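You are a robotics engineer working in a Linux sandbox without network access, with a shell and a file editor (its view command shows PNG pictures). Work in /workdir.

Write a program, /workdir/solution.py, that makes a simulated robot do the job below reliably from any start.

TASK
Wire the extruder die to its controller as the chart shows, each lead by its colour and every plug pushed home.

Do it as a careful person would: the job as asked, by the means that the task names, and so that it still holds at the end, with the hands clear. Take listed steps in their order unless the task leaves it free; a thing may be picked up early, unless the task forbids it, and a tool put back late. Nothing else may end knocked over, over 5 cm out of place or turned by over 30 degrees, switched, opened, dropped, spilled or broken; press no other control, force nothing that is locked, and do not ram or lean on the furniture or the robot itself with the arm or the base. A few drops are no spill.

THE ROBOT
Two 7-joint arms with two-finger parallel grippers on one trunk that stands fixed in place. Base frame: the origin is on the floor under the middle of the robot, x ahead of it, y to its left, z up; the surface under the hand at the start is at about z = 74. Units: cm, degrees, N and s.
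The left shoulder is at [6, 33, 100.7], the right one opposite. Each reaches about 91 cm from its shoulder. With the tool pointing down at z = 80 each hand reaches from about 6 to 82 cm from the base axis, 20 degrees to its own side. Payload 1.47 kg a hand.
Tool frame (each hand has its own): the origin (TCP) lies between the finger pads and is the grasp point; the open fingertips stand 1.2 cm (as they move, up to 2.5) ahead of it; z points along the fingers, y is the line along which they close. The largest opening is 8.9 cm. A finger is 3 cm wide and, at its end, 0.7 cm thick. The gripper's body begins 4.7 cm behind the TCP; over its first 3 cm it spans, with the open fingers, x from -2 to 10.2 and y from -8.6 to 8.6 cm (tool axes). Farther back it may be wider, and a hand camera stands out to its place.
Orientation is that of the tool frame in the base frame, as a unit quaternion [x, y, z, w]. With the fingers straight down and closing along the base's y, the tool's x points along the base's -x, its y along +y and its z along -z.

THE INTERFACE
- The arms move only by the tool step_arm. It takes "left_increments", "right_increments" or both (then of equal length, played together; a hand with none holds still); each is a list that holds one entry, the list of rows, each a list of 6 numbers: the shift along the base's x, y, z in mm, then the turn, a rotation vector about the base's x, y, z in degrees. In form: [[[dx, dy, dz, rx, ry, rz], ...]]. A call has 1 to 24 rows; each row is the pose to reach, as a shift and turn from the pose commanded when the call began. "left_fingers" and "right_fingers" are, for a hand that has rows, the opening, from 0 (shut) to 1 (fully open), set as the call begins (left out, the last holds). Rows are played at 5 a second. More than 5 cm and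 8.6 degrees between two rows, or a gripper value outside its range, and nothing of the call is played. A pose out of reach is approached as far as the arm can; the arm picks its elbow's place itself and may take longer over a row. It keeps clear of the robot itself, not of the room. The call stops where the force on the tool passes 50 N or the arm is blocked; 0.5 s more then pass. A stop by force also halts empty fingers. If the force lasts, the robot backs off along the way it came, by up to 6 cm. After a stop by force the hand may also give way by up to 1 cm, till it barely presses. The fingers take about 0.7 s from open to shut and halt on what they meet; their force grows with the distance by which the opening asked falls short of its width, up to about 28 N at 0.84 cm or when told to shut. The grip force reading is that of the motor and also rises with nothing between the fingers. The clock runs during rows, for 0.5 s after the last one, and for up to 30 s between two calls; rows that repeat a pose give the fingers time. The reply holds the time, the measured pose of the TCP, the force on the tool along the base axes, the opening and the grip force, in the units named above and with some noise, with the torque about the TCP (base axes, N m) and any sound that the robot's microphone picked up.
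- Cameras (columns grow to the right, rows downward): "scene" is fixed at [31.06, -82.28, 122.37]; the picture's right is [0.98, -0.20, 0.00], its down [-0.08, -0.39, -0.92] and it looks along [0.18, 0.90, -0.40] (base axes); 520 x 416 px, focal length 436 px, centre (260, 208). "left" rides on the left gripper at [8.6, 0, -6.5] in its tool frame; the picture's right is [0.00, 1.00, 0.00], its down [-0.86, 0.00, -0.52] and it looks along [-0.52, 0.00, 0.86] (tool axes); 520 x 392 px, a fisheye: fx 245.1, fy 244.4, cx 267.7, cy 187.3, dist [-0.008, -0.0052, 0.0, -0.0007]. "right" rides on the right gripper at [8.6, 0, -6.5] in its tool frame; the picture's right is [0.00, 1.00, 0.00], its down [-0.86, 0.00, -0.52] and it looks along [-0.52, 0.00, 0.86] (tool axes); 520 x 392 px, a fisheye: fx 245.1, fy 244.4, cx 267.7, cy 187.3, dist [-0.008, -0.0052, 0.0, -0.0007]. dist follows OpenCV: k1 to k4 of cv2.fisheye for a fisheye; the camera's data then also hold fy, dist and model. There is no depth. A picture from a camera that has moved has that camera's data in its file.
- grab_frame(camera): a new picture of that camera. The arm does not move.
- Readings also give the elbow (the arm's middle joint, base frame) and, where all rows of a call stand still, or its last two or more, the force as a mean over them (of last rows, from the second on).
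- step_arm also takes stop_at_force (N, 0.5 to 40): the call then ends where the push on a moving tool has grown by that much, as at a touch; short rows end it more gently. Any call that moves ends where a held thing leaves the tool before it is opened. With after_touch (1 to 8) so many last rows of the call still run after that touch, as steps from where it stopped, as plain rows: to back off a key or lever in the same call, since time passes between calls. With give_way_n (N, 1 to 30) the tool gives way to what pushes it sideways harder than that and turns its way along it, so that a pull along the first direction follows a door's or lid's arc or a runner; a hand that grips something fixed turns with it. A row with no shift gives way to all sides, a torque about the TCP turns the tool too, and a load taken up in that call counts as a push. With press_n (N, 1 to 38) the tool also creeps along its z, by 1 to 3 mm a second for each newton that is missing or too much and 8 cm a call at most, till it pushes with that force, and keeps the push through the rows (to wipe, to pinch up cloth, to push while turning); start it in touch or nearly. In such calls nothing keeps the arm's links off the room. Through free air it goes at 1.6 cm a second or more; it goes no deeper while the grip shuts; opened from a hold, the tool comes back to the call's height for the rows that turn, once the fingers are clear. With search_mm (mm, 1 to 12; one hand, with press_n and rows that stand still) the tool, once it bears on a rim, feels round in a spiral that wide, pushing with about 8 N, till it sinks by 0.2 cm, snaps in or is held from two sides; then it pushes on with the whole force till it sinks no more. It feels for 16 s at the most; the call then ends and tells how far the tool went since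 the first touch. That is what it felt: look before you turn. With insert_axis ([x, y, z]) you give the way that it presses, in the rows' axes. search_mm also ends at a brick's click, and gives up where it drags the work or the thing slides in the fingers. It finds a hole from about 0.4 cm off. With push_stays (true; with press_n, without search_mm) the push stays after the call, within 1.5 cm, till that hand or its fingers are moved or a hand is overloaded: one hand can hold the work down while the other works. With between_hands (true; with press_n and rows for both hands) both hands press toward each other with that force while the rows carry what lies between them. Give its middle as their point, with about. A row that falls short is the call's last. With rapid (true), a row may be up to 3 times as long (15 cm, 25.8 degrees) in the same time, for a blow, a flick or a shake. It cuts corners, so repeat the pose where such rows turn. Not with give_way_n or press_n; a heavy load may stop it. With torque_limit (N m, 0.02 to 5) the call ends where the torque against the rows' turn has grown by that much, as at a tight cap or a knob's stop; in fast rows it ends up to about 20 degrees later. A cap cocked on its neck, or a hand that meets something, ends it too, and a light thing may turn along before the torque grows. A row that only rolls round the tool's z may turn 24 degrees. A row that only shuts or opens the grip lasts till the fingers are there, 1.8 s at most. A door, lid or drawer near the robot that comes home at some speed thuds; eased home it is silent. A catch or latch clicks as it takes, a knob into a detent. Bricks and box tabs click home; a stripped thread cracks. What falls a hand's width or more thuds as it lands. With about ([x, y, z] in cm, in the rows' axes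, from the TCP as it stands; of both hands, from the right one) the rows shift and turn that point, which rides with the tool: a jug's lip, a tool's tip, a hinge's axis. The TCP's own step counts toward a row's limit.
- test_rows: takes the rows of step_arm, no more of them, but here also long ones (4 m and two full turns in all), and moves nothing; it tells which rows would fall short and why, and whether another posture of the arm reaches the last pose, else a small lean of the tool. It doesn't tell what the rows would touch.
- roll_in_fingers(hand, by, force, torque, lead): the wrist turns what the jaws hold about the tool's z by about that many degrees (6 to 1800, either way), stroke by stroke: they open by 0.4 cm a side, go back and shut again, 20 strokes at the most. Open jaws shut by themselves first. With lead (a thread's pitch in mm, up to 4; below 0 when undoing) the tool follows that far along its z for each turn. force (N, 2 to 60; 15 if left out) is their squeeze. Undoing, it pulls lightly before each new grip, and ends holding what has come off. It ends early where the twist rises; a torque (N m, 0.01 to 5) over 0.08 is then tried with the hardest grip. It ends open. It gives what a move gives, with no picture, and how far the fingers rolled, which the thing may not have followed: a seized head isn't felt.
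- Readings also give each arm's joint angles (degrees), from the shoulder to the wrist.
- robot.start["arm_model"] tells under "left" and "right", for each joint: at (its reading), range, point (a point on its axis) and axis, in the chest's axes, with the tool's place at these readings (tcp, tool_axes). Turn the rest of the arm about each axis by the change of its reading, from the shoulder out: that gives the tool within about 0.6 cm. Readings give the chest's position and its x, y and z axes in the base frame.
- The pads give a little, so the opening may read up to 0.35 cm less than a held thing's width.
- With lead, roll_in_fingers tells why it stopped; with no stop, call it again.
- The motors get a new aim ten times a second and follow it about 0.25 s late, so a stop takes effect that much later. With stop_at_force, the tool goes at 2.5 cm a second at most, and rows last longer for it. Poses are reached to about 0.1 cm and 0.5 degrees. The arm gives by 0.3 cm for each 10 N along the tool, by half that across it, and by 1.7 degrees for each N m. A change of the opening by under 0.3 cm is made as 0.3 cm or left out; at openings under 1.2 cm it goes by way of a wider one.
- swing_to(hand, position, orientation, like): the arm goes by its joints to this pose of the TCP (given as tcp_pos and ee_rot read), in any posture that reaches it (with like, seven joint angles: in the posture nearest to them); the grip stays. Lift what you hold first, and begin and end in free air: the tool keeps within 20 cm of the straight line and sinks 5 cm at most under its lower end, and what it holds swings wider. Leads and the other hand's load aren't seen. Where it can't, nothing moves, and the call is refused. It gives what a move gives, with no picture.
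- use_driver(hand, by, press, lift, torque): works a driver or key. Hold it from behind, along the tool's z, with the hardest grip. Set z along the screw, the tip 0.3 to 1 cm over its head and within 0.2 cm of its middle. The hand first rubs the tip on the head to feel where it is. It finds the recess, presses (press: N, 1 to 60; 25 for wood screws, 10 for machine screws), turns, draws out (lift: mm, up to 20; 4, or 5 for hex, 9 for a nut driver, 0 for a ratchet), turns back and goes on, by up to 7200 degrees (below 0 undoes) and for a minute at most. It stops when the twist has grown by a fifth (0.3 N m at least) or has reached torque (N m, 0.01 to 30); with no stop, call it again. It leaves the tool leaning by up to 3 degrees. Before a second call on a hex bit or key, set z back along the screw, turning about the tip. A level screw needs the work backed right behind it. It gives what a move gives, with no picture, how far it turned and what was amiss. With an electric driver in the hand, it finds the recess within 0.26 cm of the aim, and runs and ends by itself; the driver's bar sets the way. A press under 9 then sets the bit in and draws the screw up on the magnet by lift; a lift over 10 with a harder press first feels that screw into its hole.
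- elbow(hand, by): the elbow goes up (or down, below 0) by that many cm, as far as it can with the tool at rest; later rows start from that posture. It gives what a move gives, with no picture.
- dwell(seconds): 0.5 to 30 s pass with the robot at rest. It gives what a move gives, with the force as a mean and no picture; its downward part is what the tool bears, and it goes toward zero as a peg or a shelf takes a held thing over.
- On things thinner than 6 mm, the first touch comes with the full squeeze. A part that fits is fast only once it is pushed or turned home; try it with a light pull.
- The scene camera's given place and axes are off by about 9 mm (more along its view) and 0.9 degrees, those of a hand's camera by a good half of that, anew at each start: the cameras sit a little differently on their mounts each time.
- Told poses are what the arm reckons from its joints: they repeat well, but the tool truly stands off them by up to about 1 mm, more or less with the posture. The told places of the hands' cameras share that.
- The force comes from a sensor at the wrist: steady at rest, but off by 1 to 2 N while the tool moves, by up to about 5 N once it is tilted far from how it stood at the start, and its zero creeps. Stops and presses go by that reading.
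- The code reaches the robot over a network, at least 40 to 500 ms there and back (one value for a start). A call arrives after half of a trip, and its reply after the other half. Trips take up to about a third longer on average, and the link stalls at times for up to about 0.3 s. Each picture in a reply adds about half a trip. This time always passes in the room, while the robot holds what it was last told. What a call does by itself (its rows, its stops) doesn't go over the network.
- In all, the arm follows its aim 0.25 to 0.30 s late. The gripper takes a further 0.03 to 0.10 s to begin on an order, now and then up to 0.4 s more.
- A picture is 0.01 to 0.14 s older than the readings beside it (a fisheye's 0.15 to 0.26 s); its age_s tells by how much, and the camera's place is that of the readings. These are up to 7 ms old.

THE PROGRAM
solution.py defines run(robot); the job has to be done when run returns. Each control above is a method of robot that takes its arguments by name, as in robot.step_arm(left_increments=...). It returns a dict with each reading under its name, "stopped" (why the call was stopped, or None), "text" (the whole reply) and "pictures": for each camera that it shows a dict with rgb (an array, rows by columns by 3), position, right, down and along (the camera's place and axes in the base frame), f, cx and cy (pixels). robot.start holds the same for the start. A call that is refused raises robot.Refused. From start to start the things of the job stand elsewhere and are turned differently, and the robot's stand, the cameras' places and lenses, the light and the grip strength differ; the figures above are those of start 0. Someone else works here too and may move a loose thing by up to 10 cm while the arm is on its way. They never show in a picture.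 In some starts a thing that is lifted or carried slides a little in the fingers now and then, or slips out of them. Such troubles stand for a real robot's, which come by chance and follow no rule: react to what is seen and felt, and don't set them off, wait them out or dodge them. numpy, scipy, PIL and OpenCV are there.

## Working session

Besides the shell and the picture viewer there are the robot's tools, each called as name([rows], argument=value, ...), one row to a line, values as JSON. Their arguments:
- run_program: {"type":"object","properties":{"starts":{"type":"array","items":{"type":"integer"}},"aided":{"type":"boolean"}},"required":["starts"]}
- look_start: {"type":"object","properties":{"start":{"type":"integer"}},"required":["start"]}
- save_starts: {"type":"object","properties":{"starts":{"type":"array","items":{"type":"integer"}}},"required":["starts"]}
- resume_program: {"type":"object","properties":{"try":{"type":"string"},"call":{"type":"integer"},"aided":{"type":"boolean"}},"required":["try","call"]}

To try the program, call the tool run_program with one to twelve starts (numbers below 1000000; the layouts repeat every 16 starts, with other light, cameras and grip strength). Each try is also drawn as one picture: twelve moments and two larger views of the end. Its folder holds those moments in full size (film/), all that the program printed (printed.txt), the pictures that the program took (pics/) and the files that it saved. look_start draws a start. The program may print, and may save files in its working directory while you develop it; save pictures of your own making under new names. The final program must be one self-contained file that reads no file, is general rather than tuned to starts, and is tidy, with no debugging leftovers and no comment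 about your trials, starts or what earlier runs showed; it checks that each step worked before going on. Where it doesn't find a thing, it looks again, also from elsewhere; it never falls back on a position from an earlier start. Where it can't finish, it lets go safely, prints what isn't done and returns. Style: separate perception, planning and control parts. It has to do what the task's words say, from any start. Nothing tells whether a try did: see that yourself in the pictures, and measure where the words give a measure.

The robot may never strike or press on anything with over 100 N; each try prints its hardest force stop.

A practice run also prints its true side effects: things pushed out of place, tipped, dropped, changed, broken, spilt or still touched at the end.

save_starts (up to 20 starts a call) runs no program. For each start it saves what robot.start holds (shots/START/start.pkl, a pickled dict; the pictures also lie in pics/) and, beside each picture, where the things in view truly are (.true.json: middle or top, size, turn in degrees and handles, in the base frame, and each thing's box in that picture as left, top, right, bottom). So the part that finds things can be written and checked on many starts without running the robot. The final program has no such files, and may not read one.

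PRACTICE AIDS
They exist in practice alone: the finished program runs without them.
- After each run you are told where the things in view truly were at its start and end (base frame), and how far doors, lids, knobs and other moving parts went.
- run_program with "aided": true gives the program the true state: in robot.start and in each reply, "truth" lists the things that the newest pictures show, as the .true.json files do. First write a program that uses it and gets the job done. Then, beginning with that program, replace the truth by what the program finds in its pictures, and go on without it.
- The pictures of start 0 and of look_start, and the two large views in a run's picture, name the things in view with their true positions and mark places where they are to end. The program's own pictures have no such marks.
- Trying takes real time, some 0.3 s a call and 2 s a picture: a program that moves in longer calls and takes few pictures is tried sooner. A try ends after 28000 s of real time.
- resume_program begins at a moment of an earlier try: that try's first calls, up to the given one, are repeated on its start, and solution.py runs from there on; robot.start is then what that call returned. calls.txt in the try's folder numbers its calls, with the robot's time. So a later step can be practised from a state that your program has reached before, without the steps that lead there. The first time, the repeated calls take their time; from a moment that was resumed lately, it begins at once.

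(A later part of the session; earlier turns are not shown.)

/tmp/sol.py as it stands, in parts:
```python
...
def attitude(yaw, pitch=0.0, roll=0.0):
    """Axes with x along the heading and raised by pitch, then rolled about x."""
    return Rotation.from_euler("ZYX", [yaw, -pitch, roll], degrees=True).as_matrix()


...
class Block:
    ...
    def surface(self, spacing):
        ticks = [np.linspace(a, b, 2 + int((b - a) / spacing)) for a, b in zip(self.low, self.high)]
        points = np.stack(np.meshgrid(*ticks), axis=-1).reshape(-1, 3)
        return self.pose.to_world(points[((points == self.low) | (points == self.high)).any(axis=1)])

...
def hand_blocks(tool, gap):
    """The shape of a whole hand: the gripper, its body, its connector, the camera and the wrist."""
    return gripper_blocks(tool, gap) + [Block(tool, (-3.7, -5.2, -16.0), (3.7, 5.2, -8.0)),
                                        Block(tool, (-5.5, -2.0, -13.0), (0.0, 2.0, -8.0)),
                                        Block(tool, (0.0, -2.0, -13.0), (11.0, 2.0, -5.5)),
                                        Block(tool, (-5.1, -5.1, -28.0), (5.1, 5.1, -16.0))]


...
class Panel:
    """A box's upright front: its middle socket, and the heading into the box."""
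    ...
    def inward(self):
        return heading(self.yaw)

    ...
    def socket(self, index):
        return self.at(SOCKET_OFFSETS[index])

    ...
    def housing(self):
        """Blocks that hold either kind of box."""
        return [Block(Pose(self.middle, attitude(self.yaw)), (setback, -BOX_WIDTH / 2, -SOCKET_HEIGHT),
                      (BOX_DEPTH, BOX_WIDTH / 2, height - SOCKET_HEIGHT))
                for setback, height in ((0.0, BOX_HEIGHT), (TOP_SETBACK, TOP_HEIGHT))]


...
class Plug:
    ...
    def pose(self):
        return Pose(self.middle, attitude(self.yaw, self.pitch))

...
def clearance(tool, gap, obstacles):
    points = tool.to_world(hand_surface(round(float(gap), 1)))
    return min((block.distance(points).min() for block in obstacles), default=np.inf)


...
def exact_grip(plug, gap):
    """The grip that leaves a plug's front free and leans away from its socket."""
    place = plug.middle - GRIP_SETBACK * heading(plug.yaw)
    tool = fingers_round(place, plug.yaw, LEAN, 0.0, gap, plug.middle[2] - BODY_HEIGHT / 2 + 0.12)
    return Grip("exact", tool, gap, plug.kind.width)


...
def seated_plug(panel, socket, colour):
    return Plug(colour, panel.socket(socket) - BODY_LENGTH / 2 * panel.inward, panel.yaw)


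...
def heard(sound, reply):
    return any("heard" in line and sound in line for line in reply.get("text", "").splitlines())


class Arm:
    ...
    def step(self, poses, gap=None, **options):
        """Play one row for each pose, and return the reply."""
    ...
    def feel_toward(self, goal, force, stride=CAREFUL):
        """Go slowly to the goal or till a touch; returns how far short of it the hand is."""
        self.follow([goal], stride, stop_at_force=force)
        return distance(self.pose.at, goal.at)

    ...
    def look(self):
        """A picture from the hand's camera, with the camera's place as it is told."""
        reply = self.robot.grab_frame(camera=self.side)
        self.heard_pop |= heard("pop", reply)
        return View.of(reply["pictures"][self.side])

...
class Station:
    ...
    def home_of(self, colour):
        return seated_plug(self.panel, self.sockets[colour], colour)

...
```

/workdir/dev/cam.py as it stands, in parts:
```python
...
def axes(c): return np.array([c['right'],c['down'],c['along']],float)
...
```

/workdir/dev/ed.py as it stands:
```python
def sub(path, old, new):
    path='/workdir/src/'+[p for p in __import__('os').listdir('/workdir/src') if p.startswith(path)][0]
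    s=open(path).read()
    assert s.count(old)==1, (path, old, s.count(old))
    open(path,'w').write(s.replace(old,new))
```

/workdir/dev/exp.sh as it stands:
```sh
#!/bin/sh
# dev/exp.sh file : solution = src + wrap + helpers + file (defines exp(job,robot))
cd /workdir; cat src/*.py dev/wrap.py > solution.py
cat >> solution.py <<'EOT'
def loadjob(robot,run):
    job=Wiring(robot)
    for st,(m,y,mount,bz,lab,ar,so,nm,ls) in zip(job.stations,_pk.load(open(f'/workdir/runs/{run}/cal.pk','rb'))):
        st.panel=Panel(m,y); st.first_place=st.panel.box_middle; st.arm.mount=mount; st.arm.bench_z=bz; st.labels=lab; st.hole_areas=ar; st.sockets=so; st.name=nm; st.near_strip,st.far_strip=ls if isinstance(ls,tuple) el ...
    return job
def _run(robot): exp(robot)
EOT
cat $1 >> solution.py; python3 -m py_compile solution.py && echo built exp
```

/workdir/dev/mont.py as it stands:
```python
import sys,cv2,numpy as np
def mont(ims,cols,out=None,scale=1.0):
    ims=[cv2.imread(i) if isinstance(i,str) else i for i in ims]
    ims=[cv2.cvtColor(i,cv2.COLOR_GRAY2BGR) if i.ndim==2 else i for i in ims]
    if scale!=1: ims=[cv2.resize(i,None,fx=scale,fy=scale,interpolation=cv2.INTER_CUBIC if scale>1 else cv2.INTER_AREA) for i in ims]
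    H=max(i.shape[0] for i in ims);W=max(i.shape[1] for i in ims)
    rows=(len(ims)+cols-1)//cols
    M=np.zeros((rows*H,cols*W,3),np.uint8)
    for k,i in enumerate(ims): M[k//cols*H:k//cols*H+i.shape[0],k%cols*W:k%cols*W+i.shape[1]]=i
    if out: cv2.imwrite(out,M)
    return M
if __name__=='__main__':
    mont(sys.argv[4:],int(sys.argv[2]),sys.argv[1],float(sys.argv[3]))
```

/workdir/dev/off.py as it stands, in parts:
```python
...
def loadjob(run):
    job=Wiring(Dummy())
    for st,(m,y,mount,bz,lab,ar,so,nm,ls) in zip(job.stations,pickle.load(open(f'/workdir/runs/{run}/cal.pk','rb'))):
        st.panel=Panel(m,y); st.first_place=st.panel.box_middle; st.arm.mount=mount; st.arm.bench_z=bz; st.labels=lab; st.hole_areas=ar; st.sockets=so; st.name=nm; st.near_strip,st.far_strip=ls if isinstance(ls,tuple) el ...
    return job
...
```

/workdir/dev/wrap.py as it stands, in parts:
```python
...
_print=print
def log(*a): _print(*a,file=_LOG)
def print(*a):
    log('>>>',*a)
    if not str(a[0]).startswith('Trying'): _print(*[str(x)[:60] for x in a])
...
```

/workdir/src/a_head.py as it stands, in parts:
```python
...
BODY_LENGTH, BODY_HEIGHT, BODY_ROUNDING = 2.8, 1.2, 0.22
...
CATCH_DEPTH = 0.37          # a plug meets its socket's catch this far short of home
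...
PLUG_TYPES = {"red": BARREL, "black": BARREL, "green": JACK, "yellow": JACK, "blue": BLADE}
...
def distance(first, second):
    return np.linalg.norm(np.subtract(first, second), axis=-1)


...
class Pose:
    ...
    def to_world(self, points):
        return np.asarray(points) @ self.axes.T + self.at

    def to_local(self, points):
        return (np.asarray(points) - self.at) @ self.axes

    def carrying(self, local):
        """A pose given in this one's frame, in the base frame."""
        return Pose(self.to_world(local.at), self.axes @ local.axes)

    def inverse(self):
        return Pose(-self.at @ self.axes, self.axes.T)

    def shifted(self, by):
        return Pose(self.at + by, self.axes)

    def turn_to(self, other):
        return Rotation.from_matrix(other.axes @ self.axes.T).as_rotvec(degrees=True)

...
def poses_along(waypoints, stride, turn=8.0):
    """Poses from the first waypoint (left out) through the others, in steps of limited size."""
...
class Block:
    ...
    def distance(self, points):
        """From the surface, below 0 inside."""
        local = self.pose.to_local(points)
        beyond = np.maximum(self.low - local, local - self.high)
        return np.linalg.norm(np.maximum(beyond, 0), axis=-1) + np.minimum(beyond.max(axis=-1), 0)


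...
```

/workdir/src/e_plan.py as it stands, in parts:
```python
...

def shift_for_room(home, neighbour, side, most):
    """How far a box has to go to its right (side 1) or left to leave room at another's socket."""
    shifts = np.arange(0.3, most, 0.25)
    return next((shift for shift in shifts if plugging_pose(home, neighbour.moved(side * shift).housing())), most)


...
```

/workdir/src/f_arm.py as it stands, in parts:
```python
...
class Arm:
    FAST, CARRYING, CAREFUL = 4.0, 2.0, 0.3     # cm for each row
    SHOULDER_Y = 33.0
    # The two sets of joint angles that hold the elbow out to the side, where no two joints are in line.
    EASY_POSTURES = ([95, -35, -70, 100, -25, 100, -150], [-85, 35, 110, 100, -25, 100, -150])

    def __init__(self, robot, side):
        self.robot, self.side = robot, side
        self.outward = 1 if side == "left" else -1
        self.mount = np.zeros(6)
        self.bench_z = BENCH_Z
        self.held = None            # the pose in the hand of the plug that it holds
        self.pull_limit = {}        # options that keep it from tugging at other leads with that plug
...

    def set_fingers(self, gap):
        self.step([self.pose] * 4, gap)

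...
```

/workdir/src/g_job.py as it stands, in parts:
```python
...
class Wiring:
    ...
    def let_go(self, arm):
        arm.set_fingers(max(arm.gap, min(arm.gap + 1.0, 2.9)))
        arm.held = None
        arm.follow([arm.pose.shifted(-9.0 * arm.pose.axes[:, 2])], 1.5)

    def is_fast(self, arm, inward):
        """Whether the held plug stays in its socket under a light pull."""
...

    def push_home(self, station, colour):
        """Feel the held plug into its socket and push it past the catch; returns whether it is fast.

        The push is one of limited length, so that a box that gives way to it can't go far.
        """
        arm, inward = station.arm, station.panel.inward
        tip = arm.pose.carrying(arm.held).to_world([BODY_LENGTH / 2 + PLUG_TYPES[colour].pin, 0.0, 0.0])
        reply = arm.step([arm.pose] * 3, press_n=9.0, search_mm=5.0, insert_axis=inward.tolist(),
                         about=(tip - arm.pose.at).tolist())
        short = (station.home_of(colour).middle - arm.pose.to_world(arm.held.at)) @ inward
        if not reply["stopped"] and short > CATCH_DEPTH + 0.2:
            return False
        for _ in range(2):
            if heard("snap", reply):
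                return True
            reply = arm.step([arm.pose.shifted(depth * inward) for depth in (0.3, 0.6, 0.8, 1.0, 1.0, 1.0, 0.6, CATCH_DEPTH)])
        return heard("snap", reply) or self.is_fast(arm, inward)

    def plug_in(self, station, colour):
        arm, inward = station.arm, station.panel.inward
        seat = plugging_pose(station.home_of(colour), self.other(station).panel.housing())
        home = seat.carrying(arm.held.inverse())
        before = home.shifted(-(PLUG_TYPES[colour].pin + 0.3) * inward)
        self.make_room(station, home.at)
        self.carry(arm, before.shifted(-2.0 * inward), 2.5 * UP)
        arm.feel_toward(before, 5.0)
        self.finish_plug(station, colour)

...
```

resume_program(try="019_start109", call=173)

```text
start 109: the program ran to its end; ended at 379 s after 15 calls; force stops 1, the hardest at 96 N; side effects: dw control is still touched; dw red control plug is still touched; picture: runs/023_start109/film.png
truly, at the start (base frame, cm): yellow lead middle [38.8, 8.4, 74.2]; yellow plug middle [36.7, 34.6, 74.6], turned 5.0 degrees; yellow plug middle [40.9, -17.9, 74.6], turned -175.0 degrees; red lead middle [51.3, -0.3, 74.4]; red plug middle [46.7, 25.2, 74.6], turned 13.0 degrees; red plug middle [57.9, -25.3, 74.6], turned -158.0 degrees; blue lead middle [56.2, 20.1, 74.3]; blue plug middle [55.2, 46.1, 74.6], turned 3.0 degrees; blue plug middle [57.5, -5.9, 75.0], turned -175.0 degrees; green lead middle [51.9, 2.4, 74.2]; green plug middle [53.3, 28.7, 74.6], turned -3.0 degrees; green plug middle [49.7, -23.7, 74.6], turned 178.0 degrees; black lead middle [57.1, 0.3, 74.2]; black plug middle [60.4, 26.0, 74.6], turned -7.0 degrees; black plug middle [53.6, -25.2, 74.6], turned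 -180.0 degrees
truly, at the end (base frame, cm): yellow lead middle [39.4, 8.4, 74.2]; yellow plug middle [36.7, 34.6, 74.6], turned 5.0 degrees; yellow plug middle [40.9, -17.9, 74.6], turned -175.0 degrees; red lead middle [54.6, 17.9, 76.4]; red plug middle [65.0, 35.7, 78.9], turned -95.0 degrees; red plug middle [65.3, 0.4, 79.1], turned -101.0 degrees; blue lead middle [53.8, 6.0, 75.9]; blue plug middle [63.1, 19.8, 78.9], turned -97.0 degrees; blue plug middle [62.8, -11.2, 78.8], turned -102.0 degrees; green lead middle [50.4, 3.8, 74.5]; green plug middle [42.1, 27.8, 74.6], turned 34.0 degrees; green plug middle [49.6, -21.9, 74.6], turned 174.0 degrees; black lead middle [50.2, 1.9, 74.7]; black plug middle [34.9, 20.2, 74.6], turned 62.0 degrees; black plug middle [53.8, -22.6, 74.6], turned -178.0 degrees; heater controller middle [72.4, -5.2, 81.2], turned -103.0 degrees
start [-1.2   0.01  0.  ] [ 0.1 -0.2 -0.3] 1.31  
search [-0.29  0.    0.06] [-4.8  2.8 -2.6] 1.28 [0.12 0.14 0.08] ['he right tool went since the first touch: [0.16, -0.03, 0.0]']
push [-0.28 -0.    0.07] [-9.7  0.6 -1.1] 1.28 [0.11 0.21 0.02] []
push [-0.28  0.01  0.08] [-16.4  -2.2   1.7] 1.28 [ 0.09  0.31 -0.06] []
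push [-0.26  0.01  0.11] [-22.2  -5.1   5.1] 1.31 [-0.01  0.43 -0.16] []
push [-0.23  0.03  0.12] [-25.9  -6.2   6.7] 1.31 [-0.04  0.51 -0.2 ] []
push [ 0.11  0.02 -0.07] [-25.2  -5.3   3.7] 1.31 [ 0.03  0.49 -0.15] []
push [ 0.2   0.04 -0.11] [-28.2  -6.5   4.3] 1.31 [-0.01  0.52 -0.17] []
push [ 1.01  0.19 -0.16] [-16.9   0.8  -1.3] 1.31 [ 0.07  0.33 -0.27] []
```

```bash
cd /workdir; ls runs/023_start109 runs/023_start109/pics; cat runs/023_start109/log.txt | cut -c1-260; python3 dev/mont.py /tmp/m.png 3 1.2 runs/023_start109/v0*.png
```

```text
runs/023_start109:
calls.txt
film
film.png
log.txt
pics
printed.txt
solution.py
v001r.pk
v001r.png
v003r.pk
v003r.png
v005l.pk
v005l.png
v013l.pk
v013l.png
v014r.pk
v014r.png
v015s.pk
v015s.png

runs/023_start109/pics:
213_right.json
213_right.png
216_right.json
216_right.png
218_left.json
218_left.png
226_left.json
226_left.png
227_right.json
227_right.png
228_scene.json
228_scene.png
  1 PIC v001r
  2 t366 r n3 pres=9 sear=5 [63.61  0.51 81.27] y-10 l13.3 F-4,4,-3 g 1.28 J30,42,3,85,-17,45,-126 the right tool went since the first touc
  3 PIC v003r
  4 t369 l n13 fing=0.99 [63.96 17.03 86.91] y90 l-20.2 F0,0,0 g 8.88 J-44,59,74,95,-43,61,-54
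  5 PIC v005l
  6 t370 r n3  [63.62  0.51 81.29] y-10 l13.2 F-9,2,-1 g 1.28 J30,42,3,85,-17,46,-126
  7 t372 r n3  [63.65  0.52 81.31] y-10 l12.5 F-16,1,2 g 1.28 J30,43,4,84,-17,46,-126
  8 t373 r n3  [63.68  0.53 81.34] y-11 l12.3 F-23,-1,5 g 1.31 J30,43,4,83,-17,47,-126
  9 t374 r n3  [63.72  0.54 81.35] y-10 l12.2 F-27,-1,7 g 1.31 J30,43,4,83,-17,48,-127
 10 t376 r n3  [64.06  0.47 81.17] y-10 l11.9 F-26,-0,4 g 1.31 J30,44,4,82,-16,48,-127
 11 t377 r n3  [64.16  0.47 81.13] y-10 l11.8 F-29,-1,4 g 1.31 J29,44,4,81,-16,48,-127
 12 t378 r n3  [64.97  0.46 81.07] y-11 l12.3 F-16,4,-1 g 1.31 J29,45,4,80,-16,48,-127
 13 PIC v013l
 14 PIC v014r
 15 PIC v015s
END real 72 s, clock 378, calls 15, pics 6
```

View /tmp/m.png

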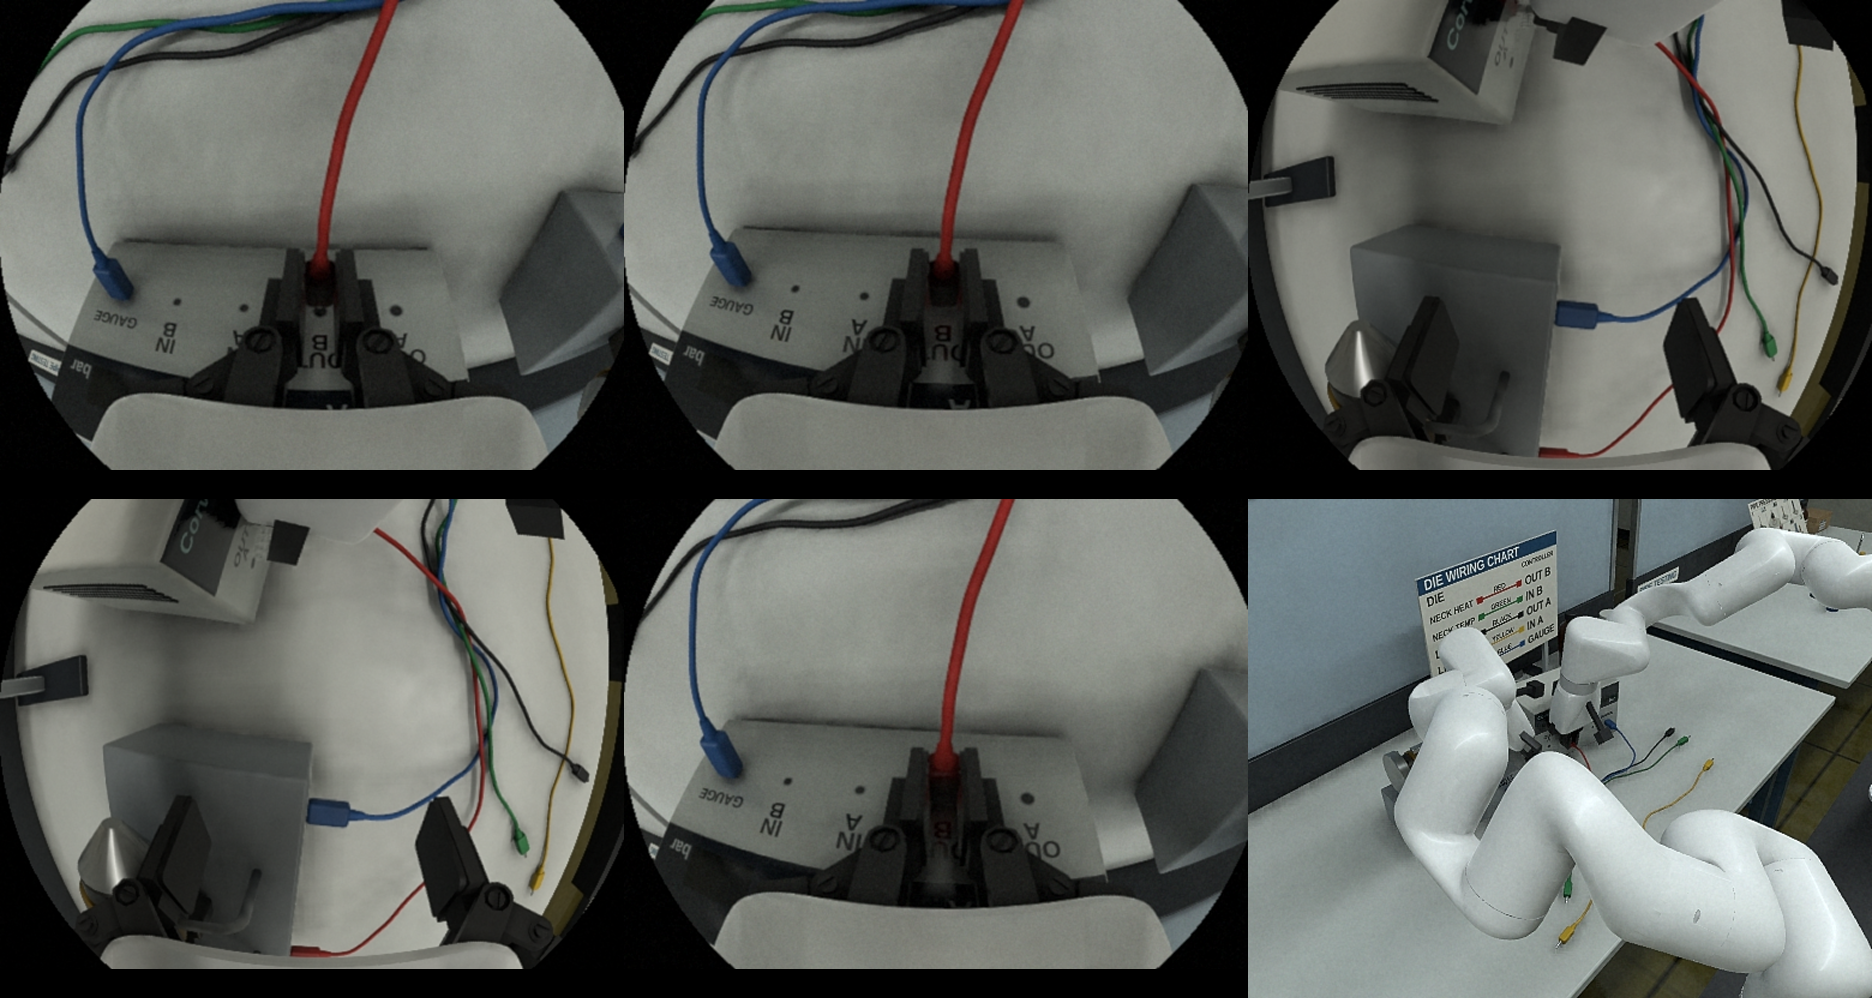

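```bash
cd /workdir; cat > dev/x_red.py <<'EOT'
def exp(robot):
    job=loadjob(robot,'019_start109'); st=job.stations[1]; arm=st.arm
    home=st.home_of('red'); inward=st.panel.inward
    held=home.pose.inverse().carrying(exact_grip(home,1.3).tool).inverse()
    def show(tag,r=None,pic=True):
        p=arm.pose.carrying(held); tr=''
        if pic:
            arm.look()
            red=min([t for t in robot.truth if t['name']=='red plug'],key=lambda t:distance(t['centre'],home.middle))
            c=[t for t in robot.truth if 'controller' in t['name']]
            tr=(home.pose.to_local(red['centre']),red['yaw'],c and (c[0]['centre'],c[0]['yaw']))
        _print(tag,home.pose.to_local(p.at),(arm.force@home.pose.axes).round(1),arm.gap, 'SNAP'*bool(r and heard('snap',r)),tr)
    show('start')
    tip = arm.pose.carrying(held).to_world([BODY_LENGTH / 2 + 0.95, 0.0, 0.0])
    r=arm.step([arm.pose] * 3, press_n=9.0, search_mm=5.0, insert_axis=inward.tolist(), about=(tip - arm.pose.at).tolist())
    show('search',r); log(r['text'])
    def relax(fx):
        f=arm.force@home.pose.axes
        d=np.array([(f[0]+fx)/22,f[1]/50,f[2]/40])@home.pose.axes.T
        return arm.step([arm.pose.shifted(d)]*3)
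    for fx in (5,10,15,18,20,22,24,26):
        r=relax(fx); show('f%d'%fx,r,fx in (10,20,24,26))
        if heard('snap',r): break
    show('end')
EOT
sh dev/exp.sh dev/x_red.py
```

```text
built exp
```

resume_program(try="019_start109", call=173, aided=true)

```text
start 109: the program ran to its end; ended at 377 s after 16 calls; force stops 0; side effects: dw red control plug is still touched; picture: runs/024_start109/film.png
truly, at the start (base frame, cm): yellow lead middle [38.8, 8.4, 74.2]; yellow plug middle [36.7, 34.6, 74.6], turned 5.0 degrees; yellow plug middle [40.9, -17.9, 74.6], turned -175.0 degrees; red lead middle [51.3, -0.3, 74.4]; red plug middle [46.7, 25.2, 74.6], turned 13.0 degrees; red plug middle [57.9, -25.3, 74.6], turned -158.0 degrees; blue lead middle [56.2, 20.1, 74.3]; blue plug middle [55.2, 46.1, 74.6], turned 3.0 degrees; blue plug middle [57.5, -5.9, 75.0], turned -175.0 degrees; green lead middle [51.9, 2.4, 74.2]; green plug middle [53.3, 28.7, 74.6], turned -3.0 degrees; green plug middle [49.7, -23.7, 74.6], turned 178.0 degrees; black lead middle [57.1, 0.3, 74.2]; black plug middle [60.4, 26.0, 74.6], turned -7.0 degrees; black plug middle [53.6, -25.2, 74.6], turned -180.0 degrees
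truly, at the end (base frame, cm): yellow lead middle [39.4, 8.4, 74.2]; yellow plug middle [36.7, 34.6, 74.6], turned 5.0 degrees; yellow plug middle [40.9, -17.9, 74.6], turned -175.0 degrees; red lead middle [54.2, 18.0, 76.5]; red plug middle [65.0, 35.7, 78.9], turned -95.0 degrees; red plug middle [64.5, 0.4, 79.3], turned -100.0 degrees; blue lead middle [53.6, 6.0, 75.9]; blue plug middle [63.1, 19.8, 78.9], turned -97.0 degrees; blue plug middle [62.6, -11.4, 78.8], turned -101.0 degrees; green lead middle [50.2, 3.8, 74.6]; green plug middle [42.0, 28.0, 74.6], turned 33.0 degrees; green plug middle [49.6, -21.9, 74.6], turned 174.0 degrees; black lead middle [49.9, 1.9, 74.7]; black plug middle [34.5, 20.4, 74.6], turned 62.0 degrees; black plug middle [53.8, -22.6, 74.6], turned -178.0 degrees; heater controller middle [72.0, -5.1, 81.2], turned -101.0 degrees
start [-1.2   0.01  0.  ] [ 0.1 -0.2 -0.3] 1.31  (array([-1.49,  0.11,  0.2 ]), -101.0, ([72.0, -5.1, 81.2], -101.0))
search [-0.29  0.    0.06] [-4.8  2.8 -2.6] 1.28  (array([-0.57,  0.09,  0.3 ]), -100.0, ([72.0, -5.1, 81.2], -101.0))
f5 [-0.29  0.    0.06] [-6.7  0.9 -0.9] 1.28  
f10 [-0.29 -0.    0.06] [-9.4 -0.2  0.1] 1.28  (array([-0.57,  0.09,  0.3 ]), -101.0, ([72.0, -5.1, 81.2], -101.0))
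f15 [-0.29  0.01  0.07] [-13.3  -1.4   1.5] 1.28  
f18 [-0.28  0.01  0.08] [-19.   -4.6   4. ] 1.28  
f20 [-0.28  0.01  0.08] [-17.5  -2.    1.9] 1.28  (array([-0.57,  0.09,  0.4 ]), -100.0, ([72.0, -5.1, 81.2], -101.0))
f22 [-0.27  0.    0.08] [-20.2  -3.3   3.1] 1.28  
f24 [-0.26 -0.    0.09] [-21.6  -2.1   2.1] 1.28  (array([-0.57,  0.09,  0.4 ]), -100.0, ([72.0, -5.1, 81.2], -101.0))
f26 [-0.25  0.    0.1 ] [-24.4  -2.4   1.9] 1.28  (array([-0.47,  0.1 ,  0.4 ]), -100.0, ([72.0, -5.1, 81.2], -101.0))
end [-0.25  0.    0.1 ] [-24.4  -2.4   1.9] 1.28  (array([-0.47,  0.1 ,  0.4 ]), -100.0, ([72.0, -5.1, 81.2], -101.0))
```

```bash
cd /workdir; cat > dev/x_red.py <<'EOT'
def exp(robot):
    job=loadjob(robot,'019_start109'); st=job.stations[1]; arm=st.arm
    home=st.home_of('red'); inward=st.panel.inward
    held=home.pose.inverse().carrying(exact_grip(home,1.3).tool).inverse()
    def show(tag,r=None,pic=True):
        p=arm.pose.carrying(held); tr=''
        if pic:
            arm.look()
            red=min([t for t in robot.truth if t['name']=='red plug'],key=lambda t:distance(t['centre'],home.middle))
            c=[t for t in robot.truth if 'controller' in t['name']]
            tr=(home.pose.to_local(red['centre']),red['yaw'],c and (c[0]['centre'],c[0]['yaw']))
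        m=r and np.array(r['right_moment'])-np.cross(mouth-arm.pose.at,arm.force)/100
        _print(tag,home.pose.to_local(p.at),(home.pose.turn_to(p)@home.pose.axes).round(1),(arm.force@home.pose.axes).round(1),r and (m@home.pose.axes),arm.gap, 'SNAP'*bool(r and heard('snap',r)),tr)
    mouth=st.panel.socket(st.sockets['red'])
    r=arm.step([arm.pose]*3); show('start',r,False)
    arm.feel_toward(arm.pose.shifted(1.2*inward),3.0,0.1); r=arm.step([arm.pose]*3); show('touch',r)
    r=arm.step([arm.pose.shifted(0.4*inward)]*3); show('push',r,False)
    for k in range(4):
        rot=Rotation.from_rotvec(-3*home.pose.axes[:,1],degrees=True).as_matrix()
        p=Pose(mouth+rot@(arm.pose.at-mouth),rot@arm.pose.axes)
        f=arm.force@home.pose.axes
        d=np.array([(f[0]+14)/22,f[1]/50,f[2]/40])@home.pose.axes.T
        r=arm.step([p.shifted(d)]*3); show('rock',r)
        if heard('snap',r): break
    r=arm.step([arm.pose.shifted(0.4*inward)]*3); show('push',r)
EOT
sh dev/exp.sh dev/x_red.py
```

```text
built exp
```

resume_program(try="019_start109", call=173, aided=true)

```text
start 109: the program ran to its end; ended at 361 s after 15 calls; force stops 0; side effects: dw red control plug is still touched; picture: runs/025_start109/film.png
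truly, at the start (base frame, cm): yellow lead middle [38.8, 8.4, 74.2]; yellow plug middle [36.7, 34.6, 74.6], turned 5.0 degrees; yellow plug middle [40.9, -17.9, 74.6], turned -175.0 degrees; red lead middle [51.3, -0.3, 74.4]; red plug middle [46.7, 25.2, 74.6], turned 13.0 degrees; red plug middle [57.9, -25.3, 74.6], turned -158.0 degrees; blue lead middle [56.2, 20.1, 74.3]; blue plug middle [55.2, 46.1, 74.6], turned 3.0 degrees; blue plug middle [57.5, -5.9, 75.0], turned -175.0 degrees; green lead middle [51.9, 2.4, 74.2]; green plug middle [53.3, 28.7, 74.6], turned -3.0 degrees; green plug middle [49.7, -23.7, 74.6], turned 178.0 degrees; black lead middle [57.1, 0.3, 74.2]; black plug middle [60.4, 26.0, 74.6], turned -7.0 degrees; black plug middle [53.6, -25.2, 74.6], turned -180.0 degrees
truly, at the end (base frame, cm): yellow lead middle [39.4, 8.4, 74.2]; yellow plug middle [36.7, 34.6, 74.6], turned 5.0 degrees; yellow plug middle [40.9, -17.9, 74.6], turned -175.0 degrees; red lead middle [54.3, 18.0, 76.2]; red plug middle [65.0, 35.7, 78.9], turned -95.0 degrees; red plug middle [65.0, 0.3, 78.8], turned -101.0 degrees; blue lead middle [53.7, 6.0, 75.8]; blue plug middle [63.1, 19.8, 78.9], turned -97.0 degrees; blue plug middle [62.6, -11.4, 78.8], turned -101.0 degrees; green lead middle [50.2, 3.8, 74.5]; green plug middle [42.0, 27.9, 74.6], turned 33.0 degrees; green plug middle [49.6, -21.9, 74.6], turned 174.0 degrees; black lead middle [50.0, 1.9, 74.6]; black plug middle [34.6, 20.3, 74.6], turned 62.0 degrees; black plug middle [53.8, -22.6, 74.6], turned -178.0 degrees; heater controller middle [72.0, -5.1, 81.2], turned -101.0 degrees
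start [-1.22  0.01 -0.01] [-0.4  0.2  0. ] [ 0.  -0.2 -0.3] [0.06 0.01 0.01] 1.31  
touch [-0.56  0.03  0.05] [-0.4  0.2  0. ] [ 0.1 -0.5  0.2] [0.06 0.07 0.  ] 1.28  (array([-0.78,  0.14,  0.3 ]), -101.0, ([72.0, -5.1, 81.2], -101.0))
push [-0.42  0.04  0.05] [-0.5  0.4  0. ] [-4.6 -2.   2.6] [ 0.03  0.03 -0.01] 1.28  
rock [-0.28  0.04 -0.02] [-0.6 -2.2  0.1] [-9.1 -3.8  2.8] [0.11 0.04 0.03] 1.28  (array([-0.57,  0.09,  0.2 ]), -101.0, ([72.0, -5.1, 81.2], -101.0))
rock [-0.17  0.03 -0.12] [-0.5 -4.9  0.2] [-9.4 -3.   1.9] [0.07 0.08 0.01] 1.28  (array([-0.47,  0.1 ,  0.1 ]), -101.0, ([72.0, -5.1, 81.2], -101.0))
rock [-0.1   0.02 -0.22] [-0.5 -7.7  0.5] [-12.1  -2.9   2.8] [ 0.04  0.09 -0.  ] 1.28  (array([-0.37,  0.12,  0.  ]), -101.0, ([72.0, -5.1, 81.2], -101.0))
rock [-0.08 -0.   -0.33] [ -0.8 -10.8   0.6] [-11.8  -1.5   0.9] [ 0.03  0.08 -0.01] 1.28  (array([-0.37,  0.12, -0.1 ]), -101.0, ([72.0, -5.1, 81.2], -101.0))
push [ 0.31  0.01 -0.31] [ -0.8 -10.8   0.6] [-11.9  -1.4   1.7] [ 0.03  0.12 -0.05] 1.28 SNAP (array([ 0.04,  0.1 , -0.1 ]), -101.0, ([72.0, -5.1, 81.2], -101.0))
```

```bash
cd /workdir; cat > /tmp/ns.py <<'EOT'
import re,glob
for f in sorted(glob.glob('runs/0[12][0-9]_start*/log.txt')):
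    if int(f[5:8])<14 or int(f[5:8]) in (18,20,21,23,24,25): continue
    L=open(f).read().split('\n')
    for i,l in enumerate(L):
        if l.startswith('--- PUSH'):
            j=i
            while 'pres=' not in L[j]: j-=1
            blk=L[j-1:i]
            if not any('snap' in b for b in blk[1:3]):
                print(f[5:17],l[9:90])
                for b in blk:
                    m=re.match(r'\s*(\d+) t(\d+) (\w) n\d+ (.*?)\[(.*?)\] (y\S+ l\S+ F\S+)',b)
                    if m: print('     ',m.group(1),m.group(2),m.group(4),m.group(5),m.group(6),'SNAP'*('snap' in b),'sank'*('sank' in b))
EOT
python3 /tmp/ns.py | grep -v 'stop=3' | head -150
```

```text
015_start57/ controller green True off [-0.21  0.   -0.06] turn [-0.32  0.63  0.05]
      152 286 stop=5   51.48 -12.68  81.22 y-0 l14.1 F-0,-0,0  
      153 293 pres=9 sear=5   52.62 -12.6   81.09 y-0 l13.7 F-0,1,-0  sank
      154 296    52.76 -12.62  81.14 y-0 l13.4 F-8,-1,4  
      155 298    53.05 -12.61  81.13 y-0 l13.0 F-8,-1,4  
015_start70/ controller black True off [ 0.03 -0.15  0.06] turn [-0.03  0.68  0.97]
      161 373 stop=5  52.77 -0.76 81.27 y-9 l14.6 F-0,0,0  
      162 379 pres=9 sear=5  53.53 -1.04 81.29 y-8 l13.9 F-1,-0,0  sank
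      163 381   53.64 -1.04 81.32 y-8 l13.6 F-7,-2,3  
      164 383   54.01 -1.1  81.32 y-8 l13.7 F-5,0,2 SNAP 
016_start101 die green True off [ 0.5  -0.08 -0.02] turn [1.   1.   0.25]
      67 98 stop=5  56.44 14.22 81.63 y22 l14.2 F0,0,-0  
      68 105 pres=9 sear=5  58.1  14.79 81.66 y22 l13.2 F-0,1,0  sank
      69 108   58.19 14.84 81.62 y22 l12.9 F-7,1,2  
      70 110   58.57 14.98 81.61 y22 l13.0 F-5,0,1 SNAP 
016_start103 die blue True off [ 0.18 -0.07  0.02] turn [1.34 1.3  0.8 ]
      70 113 stop=5  60.58 14.41 81.21 y-5 l14.1 F-0,0,0  
      71 127 pres=9 sear=5  61.44 14.16 81.33 y-4 l13.0 F-1,1,-0  sank
      72 129   61.54 14.13 81.33 y-4 l12.7 F-9,4,2  
      73 131   61.96 14.11 81.3  y-4 l12.9 F-6,4,2 SNAP 
016_start103 controller green True off [-0.58  0.09 -0.14] turn [-0.25  0.31 -0.07]
      125 261 stop=5   61.4  -12.42  81.15 y-5 l14.4 F-0,0,-0  
      126 272 pres=9 sear=5   62.42 -12.42  81.06 y-5 l14.1 F-2,-0,1  sank
      127 274    62.45 -12.4   81.09 y-5 l13.7 F-10,-2,4  
      128 276    62.54 -12.4   81.1  y-5 l13.3 F-17,-4,7  
016_start96/ controller red True off [ 0.53 -0.1   0.11] turn [0.54 0.81 1.29]
      142 294 stop=5  52.89 -6.94 81.59 y-5 l14.1 F0,0,-0  
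      143 311 pres=9 sear=5  54.09 -7.21 82.05 y-4 l13.7 F-9,11,3  
      144 314   54.24 -7.2  81.85 y-4 l13.1 F-11,10,2  
      145 316   54.68 -7.25 81.73 y-4 l13.0 F-11,11,0 SNAP 
016_start96/ controller yellow True off [-0.03 -0.06 -0.24] turn [-0.43  1.1   1.5 ]
      173 384 stop=5   52.2  -10.85  81.68 y-5 l14.4 F0,1,-0  
      174 402 pres=9 sear=5   53.67 -11.13  81.65 y-4 l14.0 F-8,11,7  
      175 404    53.74 -11.13  81.46 y-4 l13.3 F-12,12,5  
      176 407    53.82 -11.12  81.43 y-4 l12.9 F-19,11,8  
016_start97/ controller green True off [ 0.02 -0.01 -0.  ] turn [-0.34  0.55 -0.36]
      129 281 stop=5  53.7  -8.21 81.29 y-5 l14.3 F-0,-0,0  
      130 290 pres=9 sear=5  54.94 -8.28 81.29 y-6 l13.9 F-0,-0,-0  sank
      131 292   55.02 -8.29 81.31 y-6 l13.7 F-6,-2,2  
      132 295   55.46 -8.33 81.24 y-6 l13.6 F-7,-2,2 SNAP 
016_start98/ controller black True off [-0.11  0.01  0.03] turn [-0.3   2.    0.39]
      250 515 stop=5  63.81 14.41 81.22 y-8 l13.6 F0,0,-1  
      251 526 pres=9 sear=5  64.64 14.43 81.35 y-8 l12.2 F-1,0,-0  sank
      252 528   64.68 14.44 81.38 y-8 l11.8 F-12,-2,2  
      253 529   64.97 14.34 81.36 y-7 l11.7 F-9,2,1 SNAP 
017_start101 die black True off [ 0.12 -0.04 -0.06] turn [0.92 0.93 0.3 ]
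      394 731 stop=5  58.48 10.78 81.19 y22 l14.2 F0,-0,0  
      395 740 pres=9 sear=5  59.27 11.04 81.22 y22 l13.5 F-0,0,-0  sank
      396 742   59.33 11.03 81.21 y22 l13.2 F-7,0,2  
      397 744   59.76 11.19 81.17 y22 l13.2 F-7,0,2 SNAP 
017_start108 controller yellow True off [ 0.04  0.03 -0.06] turn [-0.61  0.39 -0.12]
      225 466 stop=5  50.21  2.85 81.19 y-6 l14.3 F-0,-0,-0  
      226 473 pres=9 sear=5  51.43  2.76 81.15 y-6 l14.1 F-1,0,-1  sank
      227 475   51.52  2.76 81.16 y-6 l14.0 F-6,-0,2  
      228 478   51.97  2.74 81.14 y-6 l13.8 F-4,-1,1 SNAP 
017_start108 controller black True off [ 0.06 -0.04  0.04] turn [11.17  1.24  0.27]
      307 658 stop=5  51.42 10.34 81.26 y-6 l14.0 F-0,-0,-1  
      308 670 pres=9 sear=5  52.3  10.18 81.3  y-6 l13.0 F-1,-0,-1  sank
      309 672   52.34 10.21 81.29 y-6 l12.7 F-6,-3,1  
      310 675   52.76 10.16 81.26 y-6 l12.8 F-5,-1,0 SNAP 
019_start109 controller red True off [-0.5   0.02  0.07] turn [-0.08  0.87  0.76]
      173 346 stop=5  62.67  0.66 81.3  y-11 l13.8 F0,-0,-0  
      174 351 pres=9 sear=5  63.36  0.51 81.31 y-10 l12.8 F-1,-0,0  sank
      175 354   63.41  0.54 81.32 y-11 l12.4 F-7,-1,2  
      176 356   63.48  0.56 81.32 y-11 l12.2 F-14,-3,4  
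019_start109 controller red True off [0.13 0.39 0.15] turn [0.13 0.78 0.35]
      400 820 stop=5  62.62  0.62 81.2  y-11 l14.2 F0,-1,-0  
      401 838 pres=9 sear=5  63.53  0.57 81.23 y-11 l12.8 F-8,0,-10  
      402 840   63.84  0.68 81.29 y-11 l12.9 F-8,2,-10  
      403 842   64.11  0.76 81.35 y-11 l12.9 F-7,5,-10  
019_start109 die yellow True off [-0.48 -0.1  -0.12] turn [0.19 0.19 0.08]
      424 879 stop=5  60.99 24.09 81.13 y-5 l14.3 F1,0,0  
      425 886 pres=9 sear=5  61.93 23.88 81.04 y-5 l14.1 F1,1,0  sank
      426 888   62.1  23.86 81.08 y-5 l13.7 F-6,2,3  
      427 890   62.26 23.84 81.01 y-5 l13.3 F-11,4,5  
019_start111 die green True off [-0.33  0.01 -0.23] turn [0.22 1.38 0.48]
      94 151 stop=5  54.9  22.05 81.17 y-9 l14.7 F0,-0,0  
      95 163 pres=9 sear=5  56.1  21.85 81.1  y-8 l13.7 F-1,0,1  sank
      96 165   56.17 21.83 81.12 y-8 l13.3 F-10,2,6  
      97 167   56.33 21.82 81.03 y-8 l12.8 F-14,2,6  
022_start114 die yellow True off [ 0.07 -0.05 -0.06] turn [0.13 0.99 0.48]
      263 631 stop=5  61.35 33.47 81.21 y-7 l14.4 F0,-0,-0  
      264 643 pres=9 sear=5  62.58 33.19 81.21 y-7 l13.7 F-1,-0,-0  sank
      265 646   62.87 33.18 81.24 y-7 l13.4 F-4,1,3  
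      266 648   63.11 33.15 81.22 y-7 l13.3 F-6,1,4 SNAP 
022_start115 controller blue True off [-0.07 -0.06  0.05] turn [0.61 1.36 1.08]
      135 281 stop=5   55.32 -15.11  81.19 y3 l13.9 F0,-0,0  
      136 287 pres=9 sear=5   55.81 -15.26  81.3  y4 l12.7 F-1,-1,-0  sank
      137 290    56.1  -15.19  81.32 y4 l12.5 F-2,-0,0  
      138 292    56.47 -15.19  81.31 y4 l12.5 F-2,-0,0 SNAP 
022_start115 controller yellow True off [-0.13 -0.   -0.08] turn [-0.09  0.28 -0.4 ]
      194 439 stop=5  54.27 -7.13 81.23 y3 l14.0 F1,-1,0  
      195 446 pres=9 sear=5  55.45 -7.12 81.14 y3 l13.7 F1,-1,0  sank
      196 448   55.57 -7.09 81.2  y3 l13.3 F-8,-4,5  
      197 451   55.89 -7.09 81.17 y3 l13.0 F-6,-3,3  
022_start116 die yellow True off [ 0.18 -0.05  0.01] turn [ 0.2   1.62 -0.37]
      189 443 stop=5  59.69  9.6  81.23 y0 l14.4 F0,-1,-1  
      190 452 pres=9 sear=5  60.94  9.59 81.36 y-0 l12.9 F-1,-1,-0  sank
      191 455   60.97  9.57 81.35 y-0 l12.5 F-7,0,2  
      192 458   61.6   9.55 81.22 y-0 l12.5 F-1,-1,-4 SNAP 
022_start119 controller red True off [ 0.07 -0.15  0.03] turn [0.53 0.99 1.21]
      186 380 stop=5  62.54 -4.37 81.29 y-4 l13.9 F0,0,-0  
      187 386 pres=9 sear=5  63.23 -4.65 81.32 y-2 l12.9 F-1,-0,-0  sank
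      188 388   63.49 -4.67 81.33 y-2 l12.8 F-3,0,-0  
      189 390   63.89 -4.7  81.31 y-2 l12.8 F-3,0,-0 SNAP 
022_start125 controller red False off [-1.15 -0.04  0.21] turn [-0.32  1.28  0.92]
      212 444 stop=5  62.71  0.74 81.23 y-12 l13.9 F-0,1,-0  
      213 450 pres=9 sear=5  63.27  0.63 81.42 y-11 l12.7 F-0,1,0  sank
      214 452   63.3   0.67 81.45 y-11 l12.2 F-9,-2,2  
      215 454   63.33  0.68 81.47 y-11 l11.9 F-14,-2,4  
022_start125 controller red True off [-0.55  0.03  0.49] turn [-1.03  1.32  0.68]
      262 553 stop=5  62.7   0.81 81.05 y-11 l14.0 F-0,0,-0  
      263 571 pres=9 sear=5  63.45  0.64 81.58 y-11 l13.1 F-5,3,-5  
      264 573   63.48  0.64 81.59 y-11 l12.7 F-11,3,-2  
      265 575   63.58  0.69 81.57 y-11 l12.4 F-17,1,-1  
022_start125 controller green True off [0.06 0.04 0.03] turn [-0.11  1.52  0.32]
      337 723 stop=5  60.74 -6.97 81.19 y-12 l14.0 F0,0,0  
      338 733 pres=9 sear=5  61.94 -7.18 81.34 y-11 l12.7 F0,1,1  sank
      339 736   61.97 -7.16 81.35 y-11 l12.4 F-6,-1,2  
      340 738   62.44 -7.29 81.29 y-11 l12.4 F-3,2,-1 SNAP 
022_start125 controller red False off [-0.57  0.03  0.46] turn [-1.11  1.28  0.01]
      494 1094 stop=5  62.73  0.84 81.25 y-12 l14.3 F0,0,0  
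      495 1111 pres=9 sear=5  63.48  0.69 81.74 y-11 l12.9 F-7,0,-11  
```

```bash
cd /workdir; cat src/*.py > /tmp/sol.py; cat > /tmp/t.py <<'EOT'
exec(open('/tmp/sol.py').read())
panel=Panel(np.array([60.,0,78.9]),0.0)
home=seated_plug(panel,2,'red'); tool=exact_grip(home,1.3).tool; mouth=panel.socket(2)
for t in (-12,-10,-8,-6,-4,0,6,12):
    turn=attitude(0,t); p=Pose(mouth+turn@(tool.at-mouth),turn@tool.axes)
    print(t,[round(float(clearance(p,1.3,[b])),2) for b in panel.housing()], [round(float(min(b.distance(x.surface(0.5)).min() for b in panel.housing())),2) for x in hand_blocks(p,1.3)])
EOT
python3 /tmp/t.py; sed -n 1,60p src/b_panel.py
```

```text
-12 [-0.26, -1.05] [0.38, 0.38, 0.43, 0.43, 0.4, 0.4, 0.44, 0.44, 0.32, 0.32, -0.26, 0.75, -1.05, 2.16, -0.16]
-10 [-0.0, -0.66] [0.4, 0.4, 0.49, 0.49, 0.52, 0.52, 0.61, 0.61, 0.56, 0.56, -0.0, 1.13, -0.66, 2.45, 0.29]
-8 [0.26, -0.28] [0.41, 0.41, 0.55, 0.55, 0.64, 0.64, 0.78, 0.78, 0.81, 0.81, 0.26, 1.4, -0.28, 2.73, 0.96]
-6 [0.42, 0.12] [0.42, 0.42, 0.61, 0.61, 0.76, 0.76, 0.94, 0.94, 1.05, 1.05, 0.53, 1.43, 0.12, 3.01, 1.63]
-4 [0.43, 0.51] [0.43, 0.43, 0.67, 0.67, 0.88, 0.88, 1.11, 1.11, 1.29, 1.29, 0.79, 1.5, 0.51, 3.29, 2.29]
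0 [0.44, 1.3] [0.44, 0.44, 0.78, 0.78, 1.12, 1.12, 1.44, 1.44, 1.77, 1.77, 1.31, 1.69, 1.3, 3.83, 3.63]
6 [0.47, 2.5] [0.47, 0.47, 0.95, 0.95, 1.47, 1.47, 1.91, 1.91, 2.48, 2.48, 2.08, 2.38, 1.92, 4.61, 5.61]
12 [0.49, 2.69] [0.49, 0.49, 1.1, 1.1, 1.8, 1.8, 2.37, 2.37, 3.15, 3.15, 2.83, 3.28, 2.36, 5.34, 7.56]

# ----------------------------------------------------------------------------
# Perception: the socket panels
# ----------------------------------------------------------------------------
SOCKET_OFFSETS = (np.arange(SOCKETS) - (SOCKETS - 1) / 2) * SOCKET_PITCH
STRIP_CELL = 0.2


@dataclass(frozen=True)
class Panel:
    """A box's upright front: its middle socket, and the heading into the box."""
    middle: np.ndarray
    yaw: float

    @property
    def inward(self):
        return heading(self.yaw)

    def at(self, right, up=0.0, out=0.0):
        """Points by their place on the panel, as seen from the front."""
        right, up, out = (np.asarray(v, float)[..., None] for v in (right, up, out))
        return self.middle + right * heading(self.yaw - 90) + up * UP - out * self.inward

    @property
    def box_middle(self):
        return self.at(0.0, 0.0, -BOX_DEPTH / 2)

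    def socket(self, index):
        return self.at(SOCKET_OFFSETS[index])

    def moved(self, right, out=0.0, turn=0.0):
        return Panel(self.at(right, 0.0, out), self.yaw + turn)

    def offset_to(self, other):
        """How far its sockets lie from those of another panel, at the most."""
        return distance(self.at(SOCKET_OFFSETS), other.at(SOCKET_OFFSETS)).max()

    def housing(self):
        """Blocks that hold either kind of box."""
        return [Block(Pose(self.middle, attitude(self.yaw)), (setback, -BOX_WIDTH / 2, -SOCKET_HEIGHT),
                      (BOX_DEPTH, BOX_WIDTH / 2, height - SOCKET_HEIGHT))
                for setback, height in ((0.0, BOX_HEIGHT), (TOP_SETBACK, TOP_HEIGHT))]


def dark_spots(view):
    """Pixels of small round spots that are darker than their surroundings."""
    log_grey = np.log(view.grey + 8.0)
    roundness = np.zeros_like(log_grey)
    for sigma in (1.2, 2.0):
        smooth = blur(log_grey, sigma)
        xx, yy, xy = (cv2.Sobel(smooth, -1, *order) / 4 for order in ((2, 0), (0, 2), (1, 1)))
        weaker_bend = (xx + yy) / 2 - np.hypot((xx - yy) / 2, xy)
        roundness = np.maximum(roundness, weaker_bend * sigma ** 2)
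    peaks = (roundness == cv2.dilate(roundness, disc(3))) & (roundness > 0.011) & (blur(view.grey, 4.0) > 25)
    return np.argwhere(peaks)[:, ::-1]


def panel_likeness(view, panel):
    """How clearly the view shows a row of holes with labels above and a blank face below."""
    right, up = grid(steps(-10, 10, 0.125), steps(-3.0, 2.6, 0.125))
```

```bash
cd /workdir; cat > /tmp/e1.py <<'EOT'
from ed import sub
sub('e','''def shift_for_room(''','''def rocked(tool, panel, mouth, tilt):
    """The pose turned about a socket's mouth so that the held plug points up more by tilt."""
    turn = attitude(panel.yaw, tilt) @ attitude(panel.yaw).T
    return Pose(mouth + turn @ (tool.at - mouth), turn @ tool.axes)


def rocking_order(plug_height, socket_height):
    """The tilts to try on a plug that sticks: one whose body has ridden up is likely to point down."""
    up, down = (3.0, 7.0, 11.0), (-3.0, -6.0)
    return (0.0, *up, *down) if plug_height > socket_height else (0.0, *down, *up)


def shift_for_room(''')
old=open('/workdir/src/g_job.py').read()
a=old.index('    def push_home('); b=old.index('    def plug_in(')
new='''    def push_home(self, station, colour):
        """Feel the held plug into its socket and push it past the catch; returns whether it is fast.

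        Each push is of limited length, so that a box that gives way to it can't go far. Between
        the pushes the hand tilts, for a plug that sits askew in the fingers wedges in the socket.
        """
        def short_of_home():
            return (station.home_of(colour).middle - arm.pose.to_world(arm.held.at)) @ inward

        arm, inward, pin = station.arm, station.panel.inward, PLUG_TYPES[colour].pin
        mouth = station.panel.socket(station.sockets[colour])
        tip = arm.pose.carrying(arm.held).to_world([BODY_LENGTH / 2 + pin, 0.0, 0.0])
        unloaded = arm.force
        reply = arm.step([arm.pose] * 3, press_n=9.0, search_mm=5.0, insert_axis=inward.tolist(),
                         about=(tip - arm.pose.at).tolist())
        if not reply["stopped"] and short_of_home() > pin - 0.25:
            return False
        tilts = rocking_order(arm.pose.to_world(arm.held.at)[2], mouth[2])
        for tilt, last_tilt in zip(tilts, (0.0, *tilts)):
            if heard("snap", reply):
                return True
            start = rocked(arm.eased(inward, unloaded), station.panel, mouth, tilt - last_tilt)
            depths = [*np.multiply((0.3, 0.6, 0.8, 1.0, 1.0, 1.0, 0.6), 1.3 if tilt else 1.0), CATCH_DEPTH]
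            reply = arm.step(poses_along([arm.pose, start], 1.0, 4.0) + [start.shifted(d * inward) for d in depths])
        return heard("snap", reply) or (short_of_home() < CATCH_DEPTH and self.is_fast(arm, inward))

'''
open('/workdir/src/g_job.py','w').write(old[:a]+new+old[b:])
sub('f','''    def set_fingers(self, gap):''','''    def eased(self, forward, unloaded):
        """The pose to ask for so that the force on a tool that is held fast goes back to the unloaded one."""
        load = self.force - unloaded
        along = (load @ forward) * forward
        return self.pose.shifted(along / self.STIFFNESS_AHEAD + (load - along) / self.STIFFNESS_ACROSS)

    def set_fingers(self, gap):''')
sub('f','''    SHOULDER_Y = 33.0
''','''    SHOULDER_Y = 33.0
    STIFFNESS_AHEAD, STIFFNESS_ACROSS = 24.0, 45.0      # N for each cm that a plug in the fingers gives
''')
EOT
PYTHONPATH=dev python3 /tmp/e1.py; cat > dev/x_red.py <<'EOT'
def exp(robot):
    job=loadjob(robot,'022_start125'); st=job.stations[1]; arm=st.arm
    home=st.home_of('red'); inward=st.panel.inward
    arm.held=arm.pose.inverse().carrying(home.pose.shifted(-1.25*inward))
    _print(job.push_home(st,'red'))
    job.let_go(arm)
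EOT
sh dev/exp.sh dev/x_red.py
```

```text
built exp
```

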